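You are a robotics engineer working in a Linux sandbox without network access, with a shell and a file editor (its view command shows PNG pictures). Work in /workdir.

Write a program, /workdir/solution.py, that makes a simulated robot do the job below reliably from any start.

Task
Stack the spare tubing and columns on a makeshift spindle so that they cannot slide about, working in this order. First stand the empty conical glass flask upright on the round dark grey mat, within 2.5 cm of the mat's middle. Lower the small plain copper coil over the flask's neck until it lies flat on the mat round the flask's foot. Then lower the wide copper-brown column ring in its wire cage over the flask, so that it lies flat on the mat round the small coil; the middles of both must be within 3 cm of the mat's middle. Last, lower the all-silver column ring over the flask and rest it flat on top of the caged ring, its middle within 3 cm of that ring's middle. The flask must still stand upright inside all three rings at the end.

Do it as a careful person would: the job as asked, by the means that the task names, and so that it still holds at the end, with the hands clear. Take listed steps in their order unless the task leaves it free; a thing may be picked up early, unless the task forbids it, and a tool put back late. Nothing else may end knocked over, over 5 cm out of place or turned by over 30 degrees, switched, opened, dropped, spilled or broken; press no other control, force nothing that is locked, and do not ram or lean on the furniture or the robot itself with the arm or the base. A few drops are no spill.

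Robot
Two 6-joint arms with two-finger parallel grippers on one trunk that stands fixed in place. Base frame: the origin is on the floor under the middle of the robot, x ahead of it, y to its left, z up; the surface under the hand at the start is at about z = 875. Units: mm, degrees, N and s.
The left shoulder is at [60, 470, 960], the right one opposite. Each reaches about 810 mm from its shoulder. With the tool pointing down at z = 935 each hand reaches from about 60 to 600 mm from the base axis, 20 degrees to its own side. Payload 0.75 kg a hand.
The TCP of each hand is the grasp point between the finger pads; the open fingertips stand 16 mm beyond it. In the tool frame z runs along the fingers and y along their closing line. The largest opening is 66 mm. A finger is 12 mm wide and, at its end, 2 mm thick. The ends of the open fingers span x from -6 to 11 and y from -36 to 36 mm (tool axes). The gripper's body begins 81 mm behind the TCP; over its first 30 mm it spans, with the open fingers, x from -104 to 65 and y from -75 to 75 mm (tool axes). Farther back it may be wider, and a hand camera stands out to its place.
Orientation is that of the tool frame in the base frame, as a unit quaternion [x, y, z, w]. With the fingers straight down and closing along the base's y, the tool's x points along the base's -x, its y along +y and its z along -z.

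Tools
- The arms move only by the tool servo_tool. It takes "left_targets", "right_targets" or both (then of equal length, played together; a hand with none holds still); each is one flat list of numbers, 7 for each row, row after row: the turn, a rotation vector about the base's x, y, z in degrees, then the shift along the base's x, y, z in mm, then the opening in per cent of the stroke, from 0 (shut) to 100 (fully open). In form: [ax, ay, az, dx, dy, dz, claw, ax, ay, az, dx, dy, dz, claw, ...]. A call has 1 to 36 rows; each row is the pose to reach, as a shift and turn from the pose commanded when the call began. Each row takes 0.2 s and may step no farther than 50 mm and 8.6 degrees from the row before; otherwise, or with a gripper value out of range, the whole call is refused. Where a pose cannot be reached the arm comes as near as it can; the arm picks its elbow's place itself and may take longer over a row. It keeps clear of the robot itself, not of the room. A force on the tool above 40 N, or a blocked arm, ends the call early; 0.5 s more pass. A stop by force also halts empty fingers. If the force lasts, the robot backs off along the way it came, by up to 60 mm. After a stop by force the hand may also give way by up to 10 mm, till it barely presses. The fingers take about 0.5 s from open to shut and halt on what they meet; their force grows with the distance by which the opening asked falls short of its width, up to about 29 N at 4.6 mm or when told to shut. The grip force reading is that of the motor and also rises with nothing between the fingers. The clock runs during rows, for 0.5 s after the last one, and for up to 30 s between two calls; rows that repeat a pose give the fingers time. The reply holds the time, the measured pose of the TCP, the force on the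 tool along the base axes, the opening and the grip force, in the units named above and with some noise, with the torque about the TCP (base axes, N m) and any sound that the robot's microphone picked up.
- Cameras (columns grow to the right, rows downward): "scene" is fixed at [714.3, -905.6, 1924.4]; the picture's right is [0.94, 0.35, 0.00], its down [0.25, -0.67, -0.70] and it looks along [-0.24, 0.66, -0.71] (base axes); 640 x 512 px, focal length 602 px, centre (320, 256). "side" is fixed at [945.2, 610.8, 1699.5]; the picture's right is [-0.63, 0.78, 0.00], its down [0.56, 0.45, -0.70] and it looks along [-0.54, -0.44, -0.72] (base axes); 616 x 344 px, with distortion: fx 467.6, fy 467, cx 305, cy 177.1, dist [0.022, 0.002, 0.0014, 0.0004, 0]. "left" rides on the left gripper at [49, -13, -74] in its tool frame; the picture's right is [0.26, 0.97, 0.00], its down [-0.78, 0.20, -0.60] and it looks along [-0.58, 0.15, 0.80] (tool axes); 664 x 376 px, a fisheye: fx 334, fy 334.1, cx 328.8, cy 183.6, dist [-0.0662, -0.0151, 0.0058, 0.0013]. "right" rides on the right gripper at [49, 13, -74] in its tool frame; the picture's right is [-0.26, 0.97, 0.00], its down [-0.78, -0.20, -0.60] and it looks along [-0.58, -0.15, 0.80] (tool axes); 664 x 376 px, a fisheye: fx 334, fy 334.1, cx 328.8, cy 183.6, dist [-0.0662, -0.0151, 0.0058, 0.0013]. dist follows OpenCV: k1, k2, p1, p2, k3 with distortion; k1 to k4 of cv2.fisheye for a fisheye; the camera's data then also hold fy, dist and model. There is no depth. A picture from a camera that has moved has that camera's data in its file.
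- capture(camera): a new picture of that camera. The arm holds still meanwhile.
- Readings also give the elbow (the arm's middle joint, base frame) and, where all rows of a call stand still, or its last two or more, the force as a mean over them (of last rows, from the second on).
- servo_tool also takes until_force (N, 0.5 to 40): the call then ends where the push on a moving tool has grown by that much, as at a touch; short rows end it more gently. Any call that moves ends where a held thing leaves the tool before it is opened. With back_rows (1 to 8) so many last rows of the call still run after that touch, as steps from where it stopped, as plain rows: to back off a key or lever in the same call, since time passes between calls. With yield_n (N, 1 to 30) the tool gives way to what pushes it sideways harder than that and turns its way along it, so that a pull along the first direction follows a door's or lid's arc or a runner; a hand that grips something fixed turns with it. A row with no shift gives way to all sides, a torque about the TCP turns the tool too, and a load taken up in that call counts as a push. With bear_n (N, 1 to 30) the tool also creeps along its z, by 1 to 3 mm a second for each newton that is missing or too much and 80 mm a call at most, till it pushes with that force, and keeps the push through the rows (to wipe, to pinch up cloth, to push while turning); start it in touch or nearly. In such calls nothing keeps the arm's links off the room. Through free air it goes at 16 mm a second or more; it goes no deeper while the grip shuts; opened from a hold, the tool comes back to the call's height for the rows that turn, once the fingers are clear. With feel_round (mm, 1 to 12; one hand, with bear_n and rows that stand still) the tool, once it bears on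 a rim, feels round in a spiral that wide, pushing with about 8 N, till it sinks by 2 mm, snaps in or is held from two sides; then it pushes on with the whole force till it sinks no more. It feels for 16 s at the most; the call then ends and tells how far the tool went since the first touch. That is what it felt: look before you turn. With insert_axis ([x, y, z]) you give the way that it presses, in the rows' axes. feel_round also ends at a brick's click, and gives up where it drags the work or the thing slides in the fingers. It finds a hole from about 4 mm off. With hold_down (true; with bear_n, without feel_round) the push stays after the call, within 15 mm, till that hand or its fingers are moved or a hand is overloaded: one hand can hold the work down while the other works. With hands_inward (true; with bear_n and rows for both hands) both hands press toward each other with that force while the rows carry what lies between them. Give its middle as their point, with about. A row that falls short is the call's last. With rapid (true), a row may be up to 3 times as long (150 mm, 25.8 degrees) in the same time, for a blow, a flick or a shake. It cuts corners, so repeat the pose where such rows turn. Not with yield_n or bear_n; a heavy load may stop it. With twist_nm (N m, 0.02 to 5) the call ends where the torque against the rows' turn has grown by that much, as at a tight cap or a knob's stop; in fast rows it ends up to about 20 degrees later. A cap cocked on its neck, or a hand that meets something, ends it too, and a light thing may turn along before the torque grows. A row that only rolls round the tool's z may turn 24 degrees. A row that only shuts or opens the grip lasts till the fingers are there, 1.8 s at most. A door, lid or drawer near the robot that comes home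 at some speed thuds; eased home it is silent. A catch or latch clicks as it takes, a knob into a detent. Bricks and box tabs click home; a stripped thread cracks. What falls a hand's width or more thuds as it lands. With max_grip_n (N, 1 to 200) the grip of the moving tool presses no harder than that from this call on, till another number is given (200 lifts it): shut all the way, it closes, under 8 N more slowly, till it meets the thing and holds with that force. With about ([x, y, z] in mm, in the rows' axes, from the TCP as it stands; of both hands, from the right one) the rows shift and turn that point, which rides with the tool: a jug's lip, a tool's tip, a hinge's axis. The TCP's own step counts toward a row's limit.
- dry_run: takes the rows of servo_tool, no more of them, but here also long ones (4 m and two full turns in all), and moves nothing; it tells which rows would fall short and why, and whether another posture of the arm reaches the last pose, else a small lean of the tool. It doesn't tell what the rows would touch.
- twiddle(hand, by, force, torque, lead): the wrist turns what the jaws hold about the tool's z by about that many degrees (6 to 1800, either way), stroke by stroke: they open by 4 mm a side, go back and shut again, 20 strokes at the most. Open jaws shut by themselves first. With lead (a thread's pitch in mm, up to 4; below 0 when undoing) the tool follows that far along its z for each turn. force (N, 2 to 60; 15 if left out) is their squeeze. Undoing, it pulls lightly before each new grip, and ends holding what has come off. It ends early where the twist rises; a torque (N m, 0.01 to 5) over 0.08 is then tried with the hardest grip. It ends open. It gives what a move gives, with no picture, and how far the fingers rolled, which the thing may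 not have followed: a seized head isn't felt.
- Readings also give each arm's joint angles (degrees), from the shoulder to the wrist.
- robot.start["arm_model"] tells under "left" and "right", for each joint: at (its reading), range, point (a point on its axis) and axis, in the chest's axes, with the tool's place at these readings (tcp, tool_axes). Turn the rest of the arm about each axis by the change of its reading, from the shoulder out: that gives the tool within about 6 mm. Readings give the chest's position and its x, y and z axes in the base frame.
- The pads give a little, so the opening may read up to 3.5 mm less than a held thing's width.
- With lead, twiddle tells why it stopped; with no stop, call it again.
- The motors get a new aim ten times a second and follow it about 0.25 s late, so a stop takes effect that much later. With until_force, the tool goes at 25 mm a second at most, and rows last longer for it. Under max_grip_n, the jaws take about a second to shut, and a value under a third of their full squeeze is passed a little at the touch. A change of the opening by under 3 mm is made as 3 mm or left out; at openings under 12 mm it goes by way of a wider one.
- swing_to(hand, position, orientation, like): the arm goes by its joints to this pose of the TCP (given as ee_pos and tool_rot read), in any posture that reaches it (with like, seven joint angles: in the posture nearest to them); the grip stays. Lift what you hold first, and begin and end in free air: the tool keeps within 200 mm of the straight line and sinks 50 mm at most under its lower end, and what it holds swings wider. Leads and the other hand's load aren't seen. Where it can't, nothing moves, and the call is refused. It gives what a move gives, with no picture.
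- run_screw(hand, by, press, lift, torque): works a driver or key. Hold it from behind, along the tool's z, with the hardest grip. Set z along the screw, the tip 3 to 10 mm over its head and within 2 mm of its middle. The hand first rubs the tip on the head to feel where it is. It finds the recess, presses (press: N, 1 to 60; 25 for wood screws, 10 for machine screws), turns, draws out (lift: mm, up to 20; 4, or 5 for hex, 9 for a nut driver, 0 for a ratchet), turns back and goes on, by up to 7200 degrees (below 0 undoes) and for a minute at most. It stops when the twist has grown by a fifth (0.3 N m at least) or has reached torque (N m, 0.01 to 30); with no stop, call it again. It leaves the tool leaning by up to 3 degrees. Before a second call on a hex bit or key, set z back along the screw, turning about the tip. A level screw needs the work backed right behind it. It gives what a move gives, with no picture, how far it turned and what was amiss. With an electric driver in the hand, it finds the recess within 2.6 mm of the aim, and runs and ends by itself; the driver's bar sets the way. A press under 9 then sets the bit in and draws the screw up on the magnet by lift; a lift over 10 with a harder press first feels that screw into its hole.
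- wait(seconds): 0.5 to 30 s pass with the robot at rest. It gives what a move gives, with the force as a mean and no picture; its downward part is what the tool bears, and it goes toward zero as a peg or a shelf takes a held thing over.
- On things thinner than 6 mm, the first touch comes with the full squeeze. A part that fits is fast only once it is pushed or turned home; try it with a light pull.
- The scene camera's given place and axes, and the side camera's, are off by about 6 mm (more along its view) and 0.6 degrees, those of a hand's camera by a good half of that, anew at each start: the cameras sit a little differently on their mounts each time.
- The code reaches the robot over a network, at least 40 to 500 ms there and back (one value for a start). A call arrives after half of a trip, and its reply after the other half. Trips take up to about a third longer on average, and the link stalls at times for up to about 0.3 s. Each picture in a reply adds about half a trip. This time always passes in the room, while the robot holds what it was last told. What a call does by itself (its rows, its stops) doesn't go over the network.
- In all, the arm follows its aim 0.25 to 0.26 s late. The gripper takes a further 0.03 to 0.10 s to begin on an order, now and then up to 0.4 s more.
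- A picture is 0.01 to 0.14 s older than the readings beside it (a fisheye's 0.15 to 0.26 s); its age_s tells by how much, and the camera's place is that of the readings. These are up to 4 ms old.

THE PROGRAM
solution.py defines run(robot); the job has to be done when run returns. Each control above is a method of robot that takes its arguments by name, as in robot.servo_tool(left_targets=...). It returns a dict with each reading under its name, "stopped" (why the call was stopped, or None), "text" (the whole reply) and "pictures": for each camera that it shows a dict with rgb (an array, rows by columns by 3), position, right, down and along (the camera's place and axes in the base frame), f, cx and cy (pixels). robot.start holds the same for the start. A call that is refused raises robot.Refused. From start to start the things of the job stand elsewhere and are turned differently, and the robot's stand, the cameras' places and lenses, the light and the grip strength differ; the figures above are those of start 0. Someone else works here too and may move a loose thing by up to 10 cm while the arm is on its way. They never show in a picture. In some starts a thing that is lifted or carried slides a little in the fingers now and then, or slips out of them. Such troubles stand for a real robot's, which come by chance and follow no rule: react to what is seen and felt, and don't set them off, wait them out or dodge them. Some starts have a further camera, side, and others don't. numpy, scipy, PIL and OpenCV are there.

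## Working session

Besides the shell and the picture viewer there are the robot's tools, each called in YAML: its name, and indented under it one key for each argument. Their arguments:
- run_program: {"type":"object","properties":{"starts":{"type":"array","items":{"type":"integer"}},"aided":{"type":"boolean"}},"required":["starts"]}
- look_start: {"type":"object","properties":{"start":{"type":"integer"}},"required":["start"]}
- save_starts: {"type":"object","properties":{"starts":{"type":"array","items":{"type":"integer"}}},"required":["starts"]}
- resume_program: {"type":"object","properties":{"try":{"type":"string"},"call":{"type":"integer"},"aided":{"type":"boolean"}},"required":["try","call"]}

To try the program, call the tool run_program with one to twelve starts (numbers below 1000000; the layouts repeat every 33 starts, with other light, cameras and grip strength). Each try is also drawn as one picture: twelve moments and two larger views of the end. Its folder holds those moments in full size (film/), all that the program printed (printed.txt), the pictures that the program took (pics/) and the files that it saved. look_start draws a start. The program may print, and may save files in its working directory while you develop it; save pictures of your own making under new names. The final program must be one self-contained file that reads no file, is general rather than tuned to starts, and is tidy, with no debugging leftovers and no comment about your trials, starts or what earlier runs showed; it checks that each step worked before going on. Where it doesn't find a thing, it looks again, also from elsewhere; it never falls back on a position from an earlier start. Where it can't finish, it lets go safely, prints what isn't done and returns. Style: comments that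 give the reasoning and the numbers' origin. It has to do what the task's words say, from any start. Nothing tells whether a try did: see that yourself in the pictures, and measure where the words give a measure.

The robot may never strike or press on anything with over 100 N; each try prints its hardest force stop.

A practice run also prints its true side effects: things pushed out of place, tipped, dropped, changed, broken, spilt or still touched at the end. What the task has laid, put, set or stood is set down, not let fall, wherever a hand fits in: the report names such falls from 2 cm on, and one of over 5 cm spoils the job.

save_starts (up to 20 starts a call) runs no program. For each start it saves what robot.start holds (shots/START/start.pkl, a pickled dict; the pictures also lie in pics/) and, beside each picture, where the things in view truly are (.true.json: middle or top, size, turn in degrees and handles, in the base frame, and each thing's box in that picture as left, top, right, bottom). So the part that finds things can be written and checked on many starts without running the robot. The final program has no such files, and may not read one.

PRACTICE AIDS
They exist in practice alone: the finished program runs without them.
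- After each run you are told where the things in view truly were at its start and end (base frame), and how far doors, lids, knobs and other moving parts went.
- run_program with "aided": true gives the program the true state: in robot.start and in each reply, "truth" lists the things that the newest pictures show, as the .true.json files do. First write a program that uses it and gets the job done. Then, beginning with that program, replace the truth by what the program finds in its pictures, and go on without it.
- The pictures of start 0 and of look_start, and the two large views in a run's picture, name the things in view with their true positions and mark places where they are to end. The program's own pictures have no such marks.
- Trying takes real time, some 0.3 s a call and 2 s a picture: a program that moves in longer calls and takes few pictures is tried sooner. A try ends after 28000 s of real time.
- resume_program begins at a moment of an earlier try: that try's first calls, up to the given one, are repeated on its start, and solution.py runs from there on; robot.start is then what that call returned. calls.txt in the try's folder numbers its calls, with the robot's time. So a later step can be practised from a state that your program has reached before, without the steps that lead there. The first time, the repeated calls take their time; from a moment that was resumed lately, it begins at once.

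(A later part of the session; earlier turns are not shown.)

```bash
cd /workdir && sed -n 330,760p dev/sol.py
```

```text
    def seen(self, place, axes):
        visible = cv2.remap(self.view.visible, self.pixels(place, axes)[None], None, cv2.INTER_NEAREST)
        return float(visible[0] @ self.weights)


def doubt(lever, tip, swing=0.0, shift=1.0, slide=0.0, spin=0.0):
    """How far a guessed pose may be off, as a matrix from six unit normals to shift and turn.

    The thing may tip and swing (degrees) about a pivot from which it lies at `lever`, shift any
    way, slide level (mm) and spin about its own axis.  All are standard deviations.
    """
    causes = np.zeros((6, 9))
    causes[:3, :3] = np.cross(np.diag(np.radians([tip, tip, swing])), lever).T
    causes[3:5, :2] = np.eye(2) * tip
    causes[:3, 3:6] = np.diag([np.hypot(shift, slide)] * 2 + [shift])
    causes[3:, 6:] = np.diag([0.05, 0.05, spin + 0.05])
    return np.linalg.cholesky(causes @ causes.T)


def fit(view, name, guess, spread, tries=1500):
    """The pose near the guess at which the outline lies best on the picture's edges."""
    def poses(z):
        x = z @ spread.T
        return guess.place + x[:, :3], turn(x[:, 3:] * [1, 1, 0]) @ guess.axes @ turn(x[:, 3:] * [0, 0, 1])

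    # Parallel wires make many near misses, so many starts are drawn and the best followed together.
    z = np.random.default_rng(0).normal(0, 1.2, (tries, 6))
    z[0] = 0
    probes = Probes(view, name, guess.place, guess.axes)
    z = z[[0, *np.argsort(-probes.score(*poses(z), 3))[:max(6, tries // 40)]]]
    for reaches, keep in (((4, 3, 3, 2, 2, 2, 1.5, 1.5, 1.5, 1, 1, 1), 6),
                          ((2, 1.5, 1.5, 1, 1, 1, 1, 1, 0.75, 0.75, 0.75), 1)):
        places, axes = poses(z[0] + 0.1 * np.eye(7, 6, -1))
        probes = Probes(view, name, places[0], axes[0])
        pixels = probes.pixels(places, axes)
        slopes = np.sum((pixels[1:] - pixels[0]) * probes.normals, 2) / np.sum(probes.normals ** 2, 1) / 0.1
        for reach in reaches:
            # Each probe is pulled across its edge to what lies within reach; least squares does the rest.
            steps = np.linspace(-2 * reach, 2 * reach, int(4 * reach) + 1, dtype=np.float32)
            pixels = probes.pixels(*poses(z)) + steps[:, None, None, None] * probes.normals
            pull = probes.read(pixels.reshape(-1, *pixels.shape[2:]), None).reshape(pixels.shape[:3]) ** 3
            pull *= np.exp(-0.5 * (steps / reach) ** 2)[:, None, None]
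            total = pull.sum(0)
            offset = np.tensordot(steps, pull, 1) / (total + 1e-6)
            weight = total / (total + 0.15) * probes.weights * 600 / reach ** 2
            stiffness = (slopes * weight[:, None]) @ slopes.T + np.eye(6)
            z = z + 1.6 * np.linalg.solve(stiffness, ((weight * offset) @ slopes.T - z)[..., None])[..., 0]
        z = z[np.argsort(0.0005 * np.sum(z * z, 1) - probes.score(*poses(z), 0))[:keep]]
    places, axes = poses(z)
    probes = Probes(view, name, places[0], axes[0])
    seen = probes.seen(places[0], axes[0])
    return Pose(places[0], axes[0], float(probes.score(places, axes, 0)[0]) / max(seen, 0.2), seen)


def ways_to_lie(name, z, leaning=False):
    """(height, axes) in which a thing may lie on a surface at height z."""
    if name == "mat":
        return [(z, about_z(spin)) for spin in range(0, 180, 30)]
    ways = [(z, np.eye(3))]
    for tilt, step in ((13, 45), (26, 30)) if leaning else ():  # with its lowest edge on that surface
        height = z + KINDS[name].radius * np.sin(np.radians(tilt))
        ways += [(height, turn(tilt * about_z(side)[:, 0])) for side in range(0, 360, step)]
    return ways


def search(view, name, area, ways, count):
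    """The likeliest poses of a thing that lies in one of these ways within an area, best first."""
    distance = np.linalg.norm(at_height(area.mean(0), BENCH) - view.origin)
    step = max(3.0, 1.6 * distance / view.focal[0])  # under two pixels
    blur = 2 if view.fisheye else 0.8  # a hand's camera is aimed less exactly; blur drowns faint edges
    n = max(8, int(0.12 * distance / step))  # the outline hardly changes over a tile this wide
    offsets = (np.arange(n) - (n - 1) / 2) * step
    tile = np.array([(x, y, 0) for x in offsets for y in offsets])
    places, turns, scores = [], [], []
    for x in np.arange(area[0, 0], area[1, 0], n * step) + n * step / 2:
        for y in np.arange(area[0, 1], area[1, 1], n * step) + n * step / 2:
            for z, axes in ways:
                middle = np.array([x, y, z])
                places.append(middle + tile)
                turns += [axes] * len(tile)
                scores.append(Probes(view, name, middle, axes).score(middle + tile, axes, blur))
    places, scores = np.vstack(places), np.concatenate(scores)
    best = []
    for _ in range(count):
        i = np.argmax(scores)
        best.append(Pose(places[i], turns[i]))
        scores[apart(places, places[i]) < 20] = -1
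    return best


# -------------------------------------------------------------------------------------- arms

UPPER_ARM, FOREARM, WRIST = 305.8, 300.0, 199.7  # link lengths, from the arm model
SHOULDER_OFFSET = 11.2  # the upper arm's slant at a shoulder reading of 0
FRICTION = np.array([0.1, 0.85, 0.35, 0.1, 0.1, 0.1])  # each joint stops this far short of its aim
FINGERS_DOWN = np.diag([-1.0, 1.0, -1.0])
STROKE = 66.0
FULL_STRETCH = 598  # shoulder to wrist, of 606 mm
TOUCH = 9.5  # N upward on the hand; on a free way down, friction alone shows as up to 8.5

# Corners of one finger in tool axes, y counted from its pad, as the hand's camera shows it.
FINGER = np.array([(x, y, z) for z, xs, ys in ((17, (-4, 10), (-1, 3)), (-25, (-22, 20), (2, 24)),
                                               (-45, (-32, 31), (4, 31)), (-58, (-32, 31), (5, 31)),
                                               (-75, (-24, 24), (6, 31))) for x in xs for y in ys], float)
# What sticks out of the open hand: fingertips, finger roots, the rail's ends and the two cameras.
HAND = np.array([(x, side * y, z) for side in (1, -1) for x, y, z in (
    (0, 26, 16), (-30, 55, -45), (30, 55, -45), (-20, 83, -81), (20, 83, -81),
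    (-104, 25, -81), (-60, 25, -81), (65, 30, -74))], float)


class Arm:
    """One arm.  Its orientations are the true ones, as far as its camera has told them."""

    def __init__(self, robot, side):
        self.robot, self.side = robot, side
        self.sign = 1 if side == "left" else -1
        self.shoulder = np.array([60.0, 470.0 * self.sign, 960.0])
        self.skew = np.eye(3)  # from the hand's orientation as read to the true one, in tool axes
        self.camera_ahead = 0.0  # the camera truly sits so much farther along its view than its data say
        self.sightings = 0
        self.last_way = np.zeros(6)  # the way each joint last turned
        self.opening = STROKE
        self.take_readings(robot.start)

    def take_readings(self, reply):
        self.place = np.array(reply[self.side + "_ee_pos"], float)
        self.read_axes = Rotation.from_quat(reply[self.side + "_tool_rot"]).as_matrix()
        self.width = reply[self.side + "_width"]
        self.push = reply[self.side + "_force"][2]

    @property
    def axes(self):
        return self.read_axes @ self.skew

    def stretch(self, place, axes):
        """Distance from the shoulder to the wrist."""
        return np.linalg.norm(place - WRIST * (axes @ self.skew.T)[:, 2] - self.shoulder)

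    def joints(self, place, axes):
        axes = axes @ self.skew.T
        wrist = place - WRIST * axes[:, 2] - self.shoulder
        cosine = (wrist @ wrist - UPPER_ARM ** 2 - FOREARM ** 2) / (2 * UPPER_ARM * FOREARM)
        bend = np.arccos(np.clip(cosine, -1, 1))
        slant = (np.arctan2(np.hypot(*wrist[:2]), wrist[2])
                 - np.arctan2(FOREARM * np.sin(bend), UPPER_ARM + FOREARM * np.cos(bend)))
        arm = np.degrees([np.arctan2(wrist[1], wrist[0]), slant, bend])
        m = (about_z(arm[0]) @ about_y(arm[1] + arm[2])).T @ axes
        return np.append(arm, np.degrees([np.arctan2(m[1, 2], m[0, 2]), np.arccos(np.clip(m[2, 2], -1, 1)),
                                          np.arctan2(m[2, 1], -m[2, 0])]))

    def reading_at(self, q):
        upper = about_z(q[0]) @ about_y(q[1])
        fore = upper @ about_y(q[2])
        axes = fore @ about_z(q[3]) @ about_y(q[4]) @ about_z(q[5])
        return self.shoulder + UPPER_ARM * upper[:, 2] + FOREARM * fore[:, 2] + WRIST * axes[:, 2], axes

    def servo(self, rows, **options):
        reply = self.robot.servo_tool(**{self.side + "_targets": np.ravel(rows).tolist()}, **options)
        self.take_readings(reply)
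        if reply["stopped"]:
            self.last_way = np.zeros(6)
            raise Setback(f"the {self.side} arm was stopped: {reply['stopped']}")

    def follow(self, path):
        """Go through poses.  Each joint's aim leads by its friction, so that it arrives."""
        for first in range(0, len(path), 30):
            last = self.joints(self.place, self.axes)
            origin, origin_axes = self.reading_at(last + FRICTION * self.last_way)
            rows = []
            for place, axes in path[first:first + 30]:
                q = self.joints(place, axes)
                turns = np.abs(q - last) > 0.12
                self.last_way, last = np.where(turns, np.sign(q - last), self.last_way), np.where(turns, q, last)
                aim, aim_axes = self.reading_at(q + FRICTION * self.last_way)
                rows.append([*turn_vector(aim_axes @ origin_axes.T), *(aim - origin), 100 * self.opening / STROKE])
            self.servo(rows + rows[-1:])  # the repeated row lets the hand come to rest for a picture
            if np.linalg.norm(self.place - place) > 40:  # soft joints leave 15 mm at most
                self.last_way = np.zeros(6)
                raise Setback(f"the {self.side} arm cannot go that way")

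    def line(self, place, axes, step, carried):
        """Poses on the straight way to a pose; `carried` (tool axes) is the point that keeps to it."""
        start, start_axes = self.place + self.axes @ carried, self.axes
        # Turn about the vertical the way round that keeps the hand's last joint within its range.
        change = self.joints(place, axes) - self.joints(self.place, start_axes)
        wanted = change[0] - change[5]
        yaw = np.degrees(np.arctan2(*axes[1::-1, 1]) - np.arctan2(*start_axes[1::-1, 1]))
        yaw += 360 * np.round((wanted - yaw) / 360)
        rest = turn_vector(about_z(-yaw) @ axes @ start_axes.T)
        shift = place + axes @ carried - start
        angle = np.hypot(yaw, np.linalg.norm(rest))
        length = np.linalg.norm(shift) + np.radians(angle) * np.linalg.norm(carried)
        count = int(max(length / step, angle / 6)) + 1
        path = []
        for share in np.arange(1, count + 1) / count:
            turned = about_z(share * yaw) @ turn(share * rest) @ start_axes
            path.append((start + share * shift - turned @ carried, turned))
        return path

    def move(self, place, axes=None, step=25, carried=np.zeros(3)):
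        self.follow(self.line(place, self.axes if axes is None else axes, step, carried))

    def settle(self, place, axes, step=25, within=2.5):
        """Move, and make up for what the soft joints leave undone, unless the hand meets something."""
        for _ in range(3):
            self.move(place, axes, step)
            miss = np.linalg.norm(self.place - place)
            if miss < within or (self.push > TOUCH and self.place[2] > place[2]):
                break
        if miss > 10:
            raise Setback(f"the {self.side} hand stays {miss:.0f} mm short of its aim")

    def feel_down(self, place, axes):
        """Go down in small steps until the hand is borne near a pose; tell how far above it that is."""
        gap = self.place[2] - place[2]
        for _ in range(int(max(gap, 0) / 2) + 6):
            if gap < -7 or self.push > TOUCH + 5 * (gap > 3):  # heights are known to about 3 mm
                break
            before = gap
            self.move(at_height(place, self.place[2] - 3.5), axes)
            gap = self.place[2] - place[2]
            if gap < 2 and before - gap < 1:
                break
        return gap

    def within_reach(self, place, axes):
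        """This place, drawn toward the shoulder as far as the arm needs."""
        while self.stretch(place, axes) > FULL_STRETCH and apart(place, self.shoulder) > 100:
            place = place + 3 * unit(at_height(self.shoulder - place, 0))
        return place

    def rise(self, z, step=25):
        if self.place[2] < z - 5:
            self.move(self.within_reach(at_height(self.place, z), self.axes), step=step)

    def grip(self, opening):
        # A limit over the gripper's own force keeps the full squeeze, but makes the jaws shut gently.
        self.opening = min(opening, STROKE)
        self.servo([[0, 0, 0, 0, 0, 0, 100 * self.opening / STROKE]] * 3, max_grip_n=40)

    def look(self):
        view = View(self.robot.capture(camera=self.side)["pictures"][self.side])
        view.origin += self.camera_ahead * view.axes[:, 2]
        view.rotate(self.axes @ self.read_axes.T, self.place)
        for side in (1, -1):
            view.hide(self.place + ((FINGER + [0, self.width / 2, 0]) * [1, side, 1]) @ self.axes.T)
        return view

    def level_by(self, view, pose):
        """Take the tilt of a thing that lies flat as the hand's own error, and correct both."""
        fix = turn(between(pose.axes[:, 2], UP))
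        self.skew = self.read_axes.T @ fix @ self.axes
        view.rotate(fix, self.place)
        return pose.moved(self.place - fix @ self.place, fix)

    def range_by(self, view, pose):
        """Take the height of a thing on the bench as the camera's error, and correct both.

        Along its view the camera's place is off by up to 10 mm, the arm's height by about 3, so
        the error is averaged over the sightings and a fifth of it is left to the arm.
        """
        self.sightings += 1
        step = np.clip(pose.place[2] - BENCH, -12, 12) * 0.8 / self.sightings
        self.camera_ahead += step
        return pose.moved(step * view.axes[:, 2], np.eye(3))

    def usual_hold(self, name):
        """Pose of a thing in the tool frame when it is held as intended.

        The pads' middle line lies at x = 2.  A ring lies on the side away from the hand's camera,
        which leaves the camera a free view of it.
        """
        kind = KINDS[name]
        axes = (FINGERS_DOWN @ about_y(kind.lean)).T
        pinched = np.array([2, self.sign * kind.wall, kind.grip_depth])
        return Pose(pinched - kind.grip_height * axes[:, 2], axes)

    def strain(self, place, axes, spare):
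        """Cost of a pose: low in the middle of the arm's range, infinite outside it.

        The hand keeps to one half of its roll: on the way to the other, the wrist bends too far.
        """
        stretch, q = self.stretch(place, axes), self.joints(place, axes)
        if stretch > FULL_STRETCH - spare or not (10 < self.sign * q[5] < 165 and abs(q[3]) < 80 and 15 < q[4] < 110):
            return np.inf
        return ((max(stretch - 470, 0) / 80) ** 2 + (max(350 - stretch, 0) / 60) ** 2
                + (max(abs(q[5]) - 130, 0) / 50) ** 2)


def hand_pose(hold, place, azimuth, axis=UP):
    """Pose of the hand at which a thing with this hold is at a place, level or with this axis."""
    axes = turn(between(UP, axis)) @ about_z(azimuth) @ FINGERS_DOWN @ turn(between(hold.axes[:, 2], -UP))
    return place - axes @ hold.place, axes


# --------------------------------------------------------------------------------------- job

# A thing's own outline matches with 0.3 to 0.6 where it lies free, and with 0.2 or so deep in the
# stack.  Clutter stays under 0.2 at a given place, but a wide search turns up some with 0.3.
FAIR_MATCH, GOOD_MATCH, SURE_MATCH = 0.15, 0.22, 0.32
OVER_LIP = 106 + 15  # above the flask's foot: a ring's underside just before it is threaded on
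# What each thing is centred on and how far off it may end: the task's figures less 3 mm for measuring.
CENTRED_ON = {"flask": ("mat", 22), "coil": ("mat", 27), "cage": ("mat", 27), "silver": ("cage", 27)}


def found(pose, match=GOOD_MATCH):
    return pose.match > match and pose.seen > 0.17


def drum(pose, radius, height):
    """Corners of a body that takes in a round thing."""
    return pose.place + np.vstack([hoop(radius, z, 16)[0] for z in (0, height)]) @ pose.axes.T


def lying_at(place, z=BENCH):
    return Pose(at_height(place, z), np.eye(3))


class Job:
    def __init__(self, robot):
        self.robot = robot
        self.arms = [Arm(robot, "left"), Arm(robot, "right")]
        self.things = {}  # name: its pose when it was last seen
        self.lost = set(KINDS)  # what has to be looked for
        self.in_vain = []  # (name, place) where a hand's camera looked and did not find it
        self.astray = set()  # rings that have fallen, and so may lean on something
        self.pile = []  # what has been put in the stack, from the bottom
        self.sound = 0  # how many of those have been seen to lie right
        self.held = None  # (arm, name, pose in the tool frame)
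        self.fumbles = 0  # setbacks since the held thing was picked up
        self.shaken = False  # whether the stack has to be looked at before anything more goes on it

    def free_arms(self):
        return [arm for arm in self.arms if self.held is None or arm is not self.held[0]]

    def nearest_arm(self, place):
        return min(self.arms, key=lambda arm: apart(arm.shoulder, place))

    # ------------------------------------------------------------------------------ finding

    def survey(self):
        """Find what is lost, roughly, with the fixed cameras."""
        for arm in reversed(self.free_arms()):
            self.park(arm)
        views = [View(self.robot.capture(camera=camera)["pictures"][camera])
                 for camera in ("scene", "side") if camera in self.robot.start["pictures"]]
        for name in [name for name in KINDS if name in self.lost - self.astray]:
            spread = doubt(UP, 0, shift=1, slide=4, spin=10 * (name == "mat"))
            hits = [fit(view, name, guess, spread, 100)
                    for view in views for guess in search(view, name, BENCH_AREA, ways_to_lie(name, BENCH), 6)]
            hits = [hit for hit in hits if self.could_be(name, hit) and self.untried(name, hit)]
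            if hits:  # a place that both cameras agree on, within their errors, counts for more
                best = max(hits, key=lambda a: a.evidence + max(
                    (b.evidence for b in hits if b is not a and apart(a.place, b.place) < 40), default=0) / 2)
                if best.evidence > 0.17:
                    self.things[name] = Pose(at_height(best.place, BENCH), best.axes, best.match, best.seen)
                    self.lost.remove(name)

    def sweep(self):
        """Look for what is still lost with the hands' cameras: where it last was, then all over the bench."""
        last = [self.things[name].place for name in KINDS if name in self.lost and name in self.things]
        for place in last + [(400, y) for y in (90, 290, 490, -90, -290, -490)]:
            if not self.lost:
                break
            spot = lying_at(place)
            arm = self.nearest_arm(spot.place)
            view = self.look_down(arm, spot.place, 150)
            for name in [name for name in KINDS if name in self.lost]:
                if name in self.astray:  # it may be half hidden, so less of a match will do near where it fell
                    pose = self.find_fallen(view, name, spot)
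                    near = apart(pose.place, self.things[name].place) < 150 and self.untried(name, pose)
                    if found(pose, FAIR_MATCH if near else SURE_MATCH):
                        self.things[name] = pose
                        self.lost.remove(name)
                else:
                    pose = self.find_near(view, name, spot, 170)
                    if found(pose, SURE_MATCH) and self.could_be(name, pose):
                        self.things[name] = arm.level_by(view, pose)
                        self.lost.remove(name)
        self.astray -= self.lost  # it has rolled away, and is for the fixed cameras to find

    def untried(self, name, pose):
        return all(apart(pose.place, place) > 25 for other, place in self.in_vain if other == name)

    def could_be(self, name, pose):
        """A find has to lie on the bench, and not be the other of the two big rings, which look alike."""
        other = {"silver": "cage", "cage": "silver"}.get(name)
        if other and other not in self.lost and apart(pose.place, self.things[other].place) < 25:
            return False
        return (abs(pose.place[2] - BENCH) < 20
                and np.all(BENCH_AREA[0] < pose.place[:2]) and np.all(pose.place[:2] < BENCH_AREA[1]))

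    def miss(self, name):
        """A thing is not where it was thought to be, so what lies loose may have been mixed up."""
        self.in_vain.append((name, self.things[name].place))
        if name in self.pile[1:]:
            self.pile.remove(name)
            self.astray.add(name)
        self.lost |= {name} | {n for n in ORDER if n not in self.pile and self.held is None}
        return Setback(f"the {KINDS[name].label} is not under the hand")

    def refind(self, view, name, guess, tip=3.0, slide=6.0, shift=4.0):
        """Fit a thing that should lie flat near a guess; `tip` is the doubt in the camera's aim."""
        spread = doubt(guess.place - view.origin, tip, shift=shift, slide=slide, spin=12 * (name == "mat"))
        return fit(view, name, guess, spread)

    def find_near(self, view, name, guess, within=130):
        """The same, where the thing may have been pushed aside since."""
        pose = self.refind(view, name, guess, slide=10)
        if not found(pose, SURE_MATCH):
            area = guess.place[:2] + np.array([[-within], [within]])
            hits = search(view, name, area, ways_to_lie(name, guess.place[2]), 3)
            others = [self.refind(view, name, hit) for hit in hits]
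            pose = max([pose] + [p for p in others if found(p, SURE_MATCH) and self.could_be(name, p)],
                       key=lambda p: p.match * min(p.seen, 0.4))
        return pose

    def find_fallen(self, view, name, guess):
        """The same for a ring that has fallen, and so may lie or lean on something."""
        on_top = None
        if name == "silver" and "cage" in self.pile:  # the cage's wires would pass for it
            cage = self.refind(view, "cage", self.things["cage"], slide=10)
            on_top = self.refind(view, name, Pose(cage.place + 34 * cage.axes[:, 2], cage.axes), 1, 12, 2)
            view.hide(drum(cage, 89, 66))
        area = guess.place[:2] + np.array([[-130], [130]])
        hits = [guess] + search(view, name, area, ways_to_lie(name, BENCH, leaning=True), 3)
        for tip in (6, 3):
            hits = [fit(view, name, hit, doubt(UP, tip, shift=tip), 3000) for hit in hits]
        # Nearly edge on, a ring's outline fits any straight edge.
        pose = max([guess] + [p for p in hits if p.tilt < 40], key=lambda p: p.match * min(p.seen, 0.4))
```

```bash
cd /workdir && sed -n 760,1260p dev/sol.py
```

```text
        pose = max([guess] + [p for p in hits if p.tilt < 40], key=lambda p: p.match * min(p.seen, 0.4))
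        # The silver ring tips off the cage only when it is over 33 mm off its middle.
        if on_top and not (found(pose, FAIR_MATCH) and apart(pose.place, cage.place) > 33):
            return on_top
        return pose

    def look_down(self, arm, place, lift):
        """A view from straight above a place, between the open fingers, `lift` over the flask's neck."""
        bearing = np.degrees(np.arctan2(*(place - arm.shoulder)[1::-1]))
        target, axes = hand_pose(arm.usual_hold("flask"), place + lift * UP, bearing - 140 * arm.sign)
        self.make_way(arm)
        arm.rise(TRAVEL)
        arm.opening = STROKE
        arm.move(arm.within_reach(target, axes), axes)
        return arm.look()

    def sight(self, arm, name):
        """Measure a thing that lies below the hand."""
        view = arm.look()
        flat = name not in self.astray and name not in self.pile
        if flat:
            pose = self.find_near(view, name, self.things[name])
        else:
            pose = self.refind(view, name, self.things[name], slide=10)
            leaning = fit(view, name, pose, doubt(UP, 7, shift=8, slide=4), 4000)
            pose = leaning if leaning.match > pose.match + 0.04 else pose
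        if not found(pose, GOOD_MATCH if flat else FAIR_MATCH):
            raise self.miss(name)
        self.things[name] = arm.range_by(view, arm.level_by(view, pose)) if flat else pose
        return self.things[name]

    def check_hold(self, view, spread=None):
        """Measure how the held thing sits in the fingers now, and blank it out of the view."""
        arm, name, hold = self.held
        kind = KINDS[name]
        if arm.width < kind.width / 2:
            raise Setback(f"the {kind.label} is not in the fingers")
        guess = hold.moved(arm.place, arm.axes)
        lever = guess.place - arm.place
        pose = fit(view, name, guess, doubt(lever, 0.5, swing=1, shift=0.5) if spread is None else spread)
        if pose.match < 0.85 * hold.match:  # it may have slid; a near miss must not be taken for that
            slid = fit(view, name, guess, doubt(lever, 6, swing=6, shift=6), 4000)
            pose = slid if found(slid) and slid.match > pose.match + 0.05 else pose
        pose.match = max(pose.match, 0.9 * hold.match)
        self.held = (arm, name, pose.within(arm.place, arm.axes))
        if kind.wall:
            wall = np.array([hoop(kind.wall + r, z, 24)[0] for r in (-7, 10) for z in (0, kind.height + 1)])
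            for i in range(24):
                view.hide(pose.place + wall[:, [i - 1, i]].reshape(-1, 3) @ pose.axes.T)
        else:
            view.hide(pose.place + hoop(16, kind.height - 2, 16)[0] @ pose.axes.T)

    def first_fault(self, arm, view):
        """Measure the whole stack; (how many things lie right from the bottom, what ails the next)."""
        flask = self.find_near(view, "flask", self.things["flask"])
        if not found(flask) or flask.tilt > 12:  # the hand's own tilt is known to 7 degrees
            return 0, "is not seen standing upright"
        poses = {"flask": arm.level_by(view, flask)}
        for name in self.pile[1:]:
            guess = Pose(poses["flask"].place + (RESTS_AT[name] - 3) * UP, np.eye(3))
            poses[name] = self.refind(view, name, guess, tip=1, slide=8, shift=2)
        guess = Pose(poses["flask"].place - 3 * UP, self.things["mat"].axes)
        if "cage" in poses:  # the big rings may hide the mat's rim, and their own is easily taken for it
            for name in self.pile[2:]:
                view.hide(drum(poses[name], 89, 34))
            mat = self.refind(view, "mat", guess, tip=1, slide=8, shift=2)
            if found(mat, SURE_MATCH):
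                poses["mat"] = mat
        else:
            poses["mat"] = self.find_near(view, "mat", guess)
            if not found(poses["mat"]):
                return 0, "is not seen to be on the mat"
        self.things.update((name, pose) for name, pose in poses.items() if found(pose, FAIR_MATCH))
        for count, name in enumerate(self.pile):
            pose, (base, allowed) = poses[name], CENTRED_ON[name]
            if not found(pose, FAIR_MATCH) or pose.tilt > 12:  # from above, tilt shows to some 7 degrees
                return count, "is not seen lying flat round the flask"
            if base in poses and apart(pose.place, poses[base].place) > allowed:
                return count, f"is {apart(pose.place, poses[base].place):.0f} mm off the {KINDS[base].label}'s middle"
            if name == "cage" and apart(pose.place, poses["coil"].place) > 20:  # it has 15 mm of play
                return count, "rests on the coil"
        return len(self.pile), None

    def inspect(self, arm):
        """Tell what in the stack is not as the task asks, if anything; a fault has to show in two views."""
        for lift in (110, 150):
            count, fault = self.first_fault(arm, self.look_down(arm, self.things["flask"].place, lift))
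            if fault is None:
                break
        self.sound = count
        return fault and f"the {KINDS[self.pile[count]].label} {fault}"

    # ----------------------------------------------------------------------------- planning

    def plan(self, arm, name, hold, place, lift=60, spare=0, axis=UP):
        """(cost, azimuth) of the best way to hold a thing at a place and up to `lift` above it."""
        roll = arm.joints(arm.place, arm.axes)[5]
        others = [(pose.place, KINDS[other]) for other, pose in self.things.items() if other not in (name, "mat")]
        options = []
        for azimuth in range(0, 360, 5):
            low, axes = hand_pose(hold, place, azimuth, axis)
            cost = arm.strain(low, axes, spare) + arm.strain(low + lift * UP, axes, spare)
            cost += abs(arm.joints(low, axes)[5] - roll) / 200
            points = low + HAND @ axes.T
            cost += (max(BENCH + 5 - points[:, 2].min(), 0) / 3) ** 2
            for middle, kind in others:
                if apart(middle, place) > 30:
                    beside = kind.radius + 30 - apart(points, middle)
                    above = middle[2] + kind.height + 20 - points[:, 2]
                    cost += (max(np.minimum(beside, above).max(), 0) / 10) ** 2
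                elif kind.radius < KINDS[name].wall:  # a finger has to fit in between it and the ring
                    cost += (max(kind.radius + 20 - apart(low, middle), 0) / 4) ** 2
            # Racks and the press stand behind the things, so the hand keeps to the robot's side.
            cost += (max(points[:, 0].max() - place[0] - 30, 0) / 30) ** 2
            options.append((cost, azimuth))
        return min(options)

    def azimuth(self, arm, name, hold, place, lift=60, axis=UP):
        cost, azimuth = self.plan(arm, name, hold, place, lift, 0, axis)
        if not np.isfinite(cost):
            raise Setback(f"the {arm.side} hand does not reach that far with the {KINDS[name].label}")
        return azimuth

    def cost(self, arm, name, place, lift=60, axis=UP):
        """As seen from afar, when 15 mm of reach are kept in hand for the error of the place."""
        return self.plan(arm, name, arm.usual_hold(name), place, lift, 15, axis)[0]

    def goal(self, name):
        """Roughly where a thing belongs, and how far above that it has to get first."""
        if name == "flask":
            return at_height(self.things["mat"].place, BENCH + 3), KINDS[name].headroom
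        return at_height(self.things["flask"].place, BENCH + RESTS_AT[name]), OVER_LIP + 3 - RESTS_AT[name]

    def free_place(self, name, arms):
        """A free spot off the mat, not far from the thing, that these arms reach."""
        mat, start, radius = self.things["mat"].place, self.things[name].place, KINDS[name].radius
        # The bench is known to be there, and clear of clutter, as far as the things themselves reach.
        near = min(pose.place[0] - KINDS[n].radius for n, pose in self.things.items())
        far = mat[0] + KINDS["mat"].radius
        options = []
        for distance in np.array([100, 120, 140, 220, 300, 340]) + radius:
            for angle in range(0, 360, 10):
                place = at_height(mat + distance * about_z(angle)[:, 0], BENCH)
                if near < place[0] - radius and place[0] + radius < far and abs(place[1]) + radius < 620 and all(
                        apart(pose.place, place) > KINDS[n].radius + radius + 20
                        for n, pose in self.things.items() if n not in (name, "mat")):
                    cost = sum(self.cost(arm, name, place) for arm in arms) + apart(place, start) / 100
                    options.append((cost, *place))
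        if not options or not np.isfinite(min(options)[0]):
            raise Setback(f"there is no free spot within reach for the {KINDS[name].label}")
        return np.array(min(options)[1:])

    def clear_height(self, place, axes):
        """The least height of the TCP at which the hand and what it holds clear all else here."""
        _, name, hold = self.held
        kind, points = KINDS[name], HAND @ axes.T
        droop = kind.radius * np.linalg.norm((axes @ hold.axes)[:2, 2])  # of its lowest edge, when it is tilted
        underside = axes @ hold.place - droop * UP
        heights = [BENCH + kind.headroom + 10 - underside[2]]
        for other, pose in self.things.items():
            # A place that the other hand or a fixed camera has measured may be off by 25 mm.
            top, radius = pose.place[2] + KINDS[other].height, KINDS[other].radius + 25
            if other != name:
                heights.extend(top + 15 - points[apart(place + points, pose.place) < radius + 15, 2])
                if apart(place + underside, pose.place) < radius + kind.radius + 15 * (other == "flask"):
                    heights.append(top + kind.headroom - underside[2])
        return max(heights)

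    # ------------------------------------------------------------------------------- moving

    def park(self, arm):
        """Fold an arm in front of its shoulder, out of the other's way and the cameras' view."""
        place = arm.shoulder + [260, 0, 140]
        if np.linalg.norm(arm.place - place) > 60:
            arm.rise(TRAVEL)
            arm.move(place, about_z(-60 * arm.sign) @ FINGERS_DOWN, step=35)

    def make_way(self, arm):
        for other in self.arms:
            if other is not arm:
                self.park(other)

    def pick(self, arm, name):
        kind, hold = KINDS[name], arm.usual_hold(name)

        def grip_pose(azimuth):
            pose = self.things[name]
            target, axes = hand_pose(hold, pose.place, azimuth, axis)
            target = pose.place + turn(between(axis, pose.axes[:, 2])) @ (target - pose.place)
            if name == "silver" and "cage" in self.pile and apart(pose.place, self.things["cage"].place) < 40:
                target = target + 9 * UP  # less deep, or the fingertips catch the cage too
            return target, axes

        self.make_way(arm)
        # Look from high up, from just above it and with the fingers round it: it may have been moved.
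        for _ in range(5):
            arm.rise(TRAVEL)
            place, axis = self.things[name].place, self.things[name].rest_axis
            nested = any(apart(place, self.things[n].place) < kind.wall for n in self.pile if n != name)
            arm.opening = kind.width + 18 if nested else kind.opening
            azimuth = self.azimuth(arm, name, hold, place, axis=axis)
            for height, allowed in ((None, 40), (45, 12), (0, 8)):
                aimed, (target, axes) = self.things[name].place, grip_pose(azimuth)
                if height is None:
                    arm.move(arm.within_reach(at_height(target, TRAVEL), axes), axes, step=35)
                else:
                    arm.settle(target + height * axis, axes, *((25, 5) if height else (12, 3)))
                pose = self.sight(arm, name)
                if apart(pose.place, aimed) > allowed or np.linalg.norm(between(axis, pose.rest_axis)) > 15:
                    break
            else:
                break
        else:
            raise Setback(f"the {kind.label} is not where it was seen a moment before")
        target, axes = grip_pose(azimuth)
        if name == "coil":  # it is so low that the fingertips go right down, and only just off the bench again
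            arm.feel_down(target - 4.5 * UP, axes)
            for _ in range(3):
                arm.move(at_height(target, arm.place[2] + 1.5), axes)
                if arm.push < 3:
                    break
        elif np.linalg.norm(target - arm.place) > 3:
            arm.settle(target, axes)
        pose = self.things[name]
        hold = pose.within(arm.place, arm.axes)
        arm.grip(0)
        if arm.width < kind.width / 2 and name in self.astray:  # a poor match was taken for it
            raise self.miss(name)
        if not kind.width / 2 < arm.width < kind.width + 12:
            raise Setback(f"the fingers shut to {arm.width:.0f} mm, which is not the {kind.label}")
        self.held, self.fumbles = (arm, name, hold), 0
        if name in self.pile:
            self.pile.remove(name)
        arm.move(arm.place + 15 * UP, step=8)
        # The pads turn a ring a little as they shut, until its wall lies flat between them.
        self.check_hold(arm.look(), doubt(pose.place - target, 2, swing=6, shift=3))

    def route(self, place, azimuth):
        """Poses that take the held thing to above a place, all the way no higher than need be: it may slip."""
        arm, _, hold = self.held
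        target, axes = hand_pose(hold, place, azimuth)
        way = [(arm.place, arm.axes)] + arm.line(at_height(target, arm.place[2]), axes, 22, hold.place)
        heights = np.array([self.clear_height(*pose) for pose in way])
        heights = np.minimum(np.maximum.accumulate(heights), np.maximum.accumulate(heights[::-1])[::-1])
        path, z = [], arm.place[2]
        for (point, axes), here, ahead in zip(way, heights, [*heights[1:], heights[-1]]):
            z = max(here, z - 25) if path else z
            path.append((at_height(point, z), axes))
            while z < max(here, ahead - 10) - 1:  # straight up before what is in the way
                z = min(z + 25, max(here, ahead))
                path.append((at_height(point, z), axes))
        return [(arm.within_reach(point, axes), axes) for point, axes in path[1:]]

    def travel(self, place, azimuth):
        arm, name, _ = self.held
        for _ in range(40):
            path = self.route(place, azimuth)
            # Once it has slid down, the flask's foot pushes the mat along, so it is looked at every 40 mm.
            stage = [pose for pose in path if name != "flask" or apart(pose[0], arm.place) < 40]
            arm.follow(stage)
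            if len(stage) == len(path):
                return
            self.check_hold(arm.look())
        raise Setback(f"the {arm.side} hand makes no headway")

    def carry(self, place, azimuth, step):
        """Take the held thing straight to a place near by, level."""
        arm, _, hold = self.held
        arm.settle(*hand_pose(hold, place, azimuth), step, 4)

    def set_down(self, place, azimuth):
        """Lower the held thing until it is borne."""
        arm, name, hold = self.held
        self.carry(place + 9 * UP, azimuth, 10)
        gap = arm.feel_down(*hand_pose(hold, place, azimuth))
        if gap > 8:
            raise Setback(f"the {KINDS[name].label} meets something {gap:.0f} mm above its place")

    def let_go(self, z):
        """Open the fingers round what now rests at this height, and draw them out."""
        arm, name, hold = self.held
        self.things[name], self.held = lying_at(hold.moved(arm.place, arm.axes).place, z), None
        self.astray.discard(name)
        arm.grip(arm.width + (20 if name == "flask" else 10))
        arm.move(arm.place + 45 * UP, step=12)
        arm.rise(TRAVEL + 20)

    def put_on_bench(self, place):
        arm, name, hold = self.held
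        azimuth = self.azimuth(arm, name, hold, place)
        self.travel(place, azimuth)
        self.check_hold(arm.look())
        self.set_down(place, azimuth)
        self.let_go(BENCH)

    def put_aside(self):
        if self.held is not None:
            arm, name, hold = self.held
            self.things[name] = hold.moved(arm.place, arm.axes)
            self.put_on_bench(self.free_place(name, [arm]))

    def fetch(self, name):
        """Pick a thing up with a hand that can stack it; the other hand passes it on if need be."""
        pose = self.things[name]
        take = [self.cost(arm, name, pose.place, axis=pose.rest_axis) for arm in self.arms]
        put = [self.cost(arm, name, *self.goal(name)) for arm in self.arms]
        giver = taker = self.arms[int(np.argmin(np.add(take, put)))]
        if not np.isfinite(np.add(take, put).min()):
            # Beyond the reach of both, the nearer hand has a try: the cost keeps some reach in hand.
            giver, taker = (min(zip(costs, [apart(arm.shoulder, place) for arm in self.arms], self.arms))[2]
                            for costs, place in ((take, pose.place), (put, self.goal(name)[0])))
        if giver is not taker:
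            spot = self.free_place(name, self.arms)
            self.pick(giver, name)
            self.put_on_bench(spot)
        self.pick(taker, name)

    def aim(self, name, view):
        """Exactly where the held thing belongs, as this view shows it."""
        arm, _, hold = self.held
        if name == "flask":
            return self.things["mat"].place + 3 * UP
        middle = flask = self.things["flask"].place
        if name != "coil":
            below = ORDER[ORDER.index(name) - 1]
            ring = self.refind(view, below, Pose(flask, np.eye(3)), tip=0.7, slide=7, shift=1.5)
            if not found(ring):
                raise Setback(f"the {KINDS[below].label} is not seen round the flask")
            if name == "silver":
                return at_height(ring.place, flask[2] + KINDS["cage"].height)
            middle = (flask + ring.place) / 2
        # The coil has 17 mm of play round the foot, the caged ring 15 round the coil.  Part of it goes
        # to the finger inside, and part to the gripper's rail, which passes 12 mm behind the neck.
        outward = -np.sign(hold.place[1]) * arm.axes[:, 1]
        backward = unit(at_height(-arm.axes[:, 2], 0))
        return at_height(middle + 4 * outward + 5 * backward, flask[2])

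    def stack(self):
        """Put the held thing in its place in the stack."""
        arm, name, _ = self.held
        anchor = "mat" if name == "flask" else "flask"
        # Stop short, back from the goal and toward the fingers by these shares of a ring's radius (for
        # the flask, of the coil's): from there neither the held thing nor the fingers hide much of it.
        radius = KINDS[name].wall or KINDS["coil"].wall
        for back, aside in ((0.85, 0.55), (0.75, 0.7)) * 2:
            aimed, lift = self.goal(name)
            azimuth = self.azimuth(arm, name, self.held[2], aimed, lift)
            self.travel(aimed + radius * about_z(azimuth) @ [back, -arm.sign * aside, 0], azimuth)
            view = arm.look()
            self.check_hold(view)
            pose = self.find_near(view, anchor, self.things[anchor])
            if found(pose):
                pose = arm.level_by(view, pose)
                moved = apart(pose.place, aimed) > 35  # the two hands' measurements differ by up to 25
                if moved and anchor == "flask":
                    raise Setback("the flask has been moved from its place on the mat")
                self.things[anchor] = pose
                if not moved:
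                    break
        else:
            raise self.miss(anchor)
        place = self.aim(name, view)
        if name != "flask":
            foot = self.things["flask"].place[2]
            self.carry(at_height(place, foot + OVER_LIP), azimuth, 25)
            # Look once more with the ring round the neck, where there is still much room.
            self.carry(at_height(place, foot + 58), azimuth, 15)
            view = arm.look()
            self.check_hold(view)
            place = self.aim(name, view)
        self.set_down(place, azimuth)
        self.pile.append(name)
        self.let_go(place[2])
        fault = self.inspect(arm)
        if fault:
            raise Setback(fault)

    # ------------------------------------------------------------------------- the whole job

    def work(self):
        """Go on from the present state until the stack stands."""
        while self.sound < len(ORDER):
            name = ORDER[self.sound]
            if self.lost - self.astray:
                self.survey()
            if self.lost or self.shaken or (self.held is not None and self.held[1] != name):
                self.put_aside()
            if self.lost:
                self.sweep()
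            for needed in ("mat", "flask", name):
                if needed in self.lost:
                    raise Setback(f"the {KINDS[needed].label} is nowhere to be seen")
            # What has fallen on or near the mat, and what lies over a misplaced thing, has to go first.
            in_the_way = self.pile[self.sound + 1:] + [
                other for other in ORDER if other in self.astray - self.lost - {name}
                and apart(self.things[other].place, self.things["mat"].place) < 250]
            if self.shaken:
                if self.pile:
                    self.inspect(self.nearest_arm(self.things["flask"].place))
                self.shaken = False
            elif in_the_way:
                self.fetch(in_the_way[-1])
                self.shaken = True
            else:
                if self.held is None:
                    self.fetch(name)
                self.stack()

    def take_stock(self):
        """After a setback: let what has fallen come to rest, and draw an empty hand clear."""
        reply = self.robot.wait(seconds=1)
        for arm in self.arms:
            arm.take_readings(reply)
        if self.held is not None:
            arm, name, hold = self.held
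            self.fumbles += 1
            if arm.width < KINDS[name].width / 2:
                self.things[name], self.held = lying_at(hold.moved(arm.place, arm.axes).place), None
                if KINDS[name].wall:
                    self.astray.add(name)
                    self.lost.add(name)
            # A fall may upset the stack, and a fault in it may be what keeps a thing from its place.
            self.shaken |= self.held is None or self.fumbles > 1
        for arm in self.free_arms():
            if arm.place[2] < TRAVEL - 20:
                arm.grip(arm.width + 10)
                arm.rise(TRAVEL, step=15)

    def lower_here(self):
        """The last resort for a held thing: straight down until it is borne."""
        if self.held is not None:
            arm, _, hold = self.held
            arm.feel_down(arm.place - (hold.moved(arm.place, arm.axes).place[2] - BENCH) * UP, arm.axes)
            self.let_go(BENCH)

    def withdraw(self):
        for arm in self.free_arms():
            self.park(arm)


def run(robot):
    job, setbacks = Job(robot), []

    def attempt(*steps):
        try:
            for step in steps:
                step()
            return True
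        except (Setback, robot.Refused) as why:
            print("Setback:", why)
            setbacks.append("".join(filter(str.isalpha, str(why))))  # the same, whatever the figures
            return False

    done = attempt(job.work)
    # The same setback over and over will not go away, and each new try is a risk to what stands.
    while not done and len(setbacks) < 16 and setbacks.count(setbacks[-1]) < 4:
        done = attempt(job.take_stock, job.work)
    if not done and not attempt(job.take_stock, job.put_aside):
        attempt(job.take_stock, job.lower_here)
    attempt(job.withdraw)
    if done:
        print("The stack stands.")
    else:
        print("Not done, or not seen to be right:", ", ".join(KINDS[name].label for name in ORDER[job.sound:]))
```

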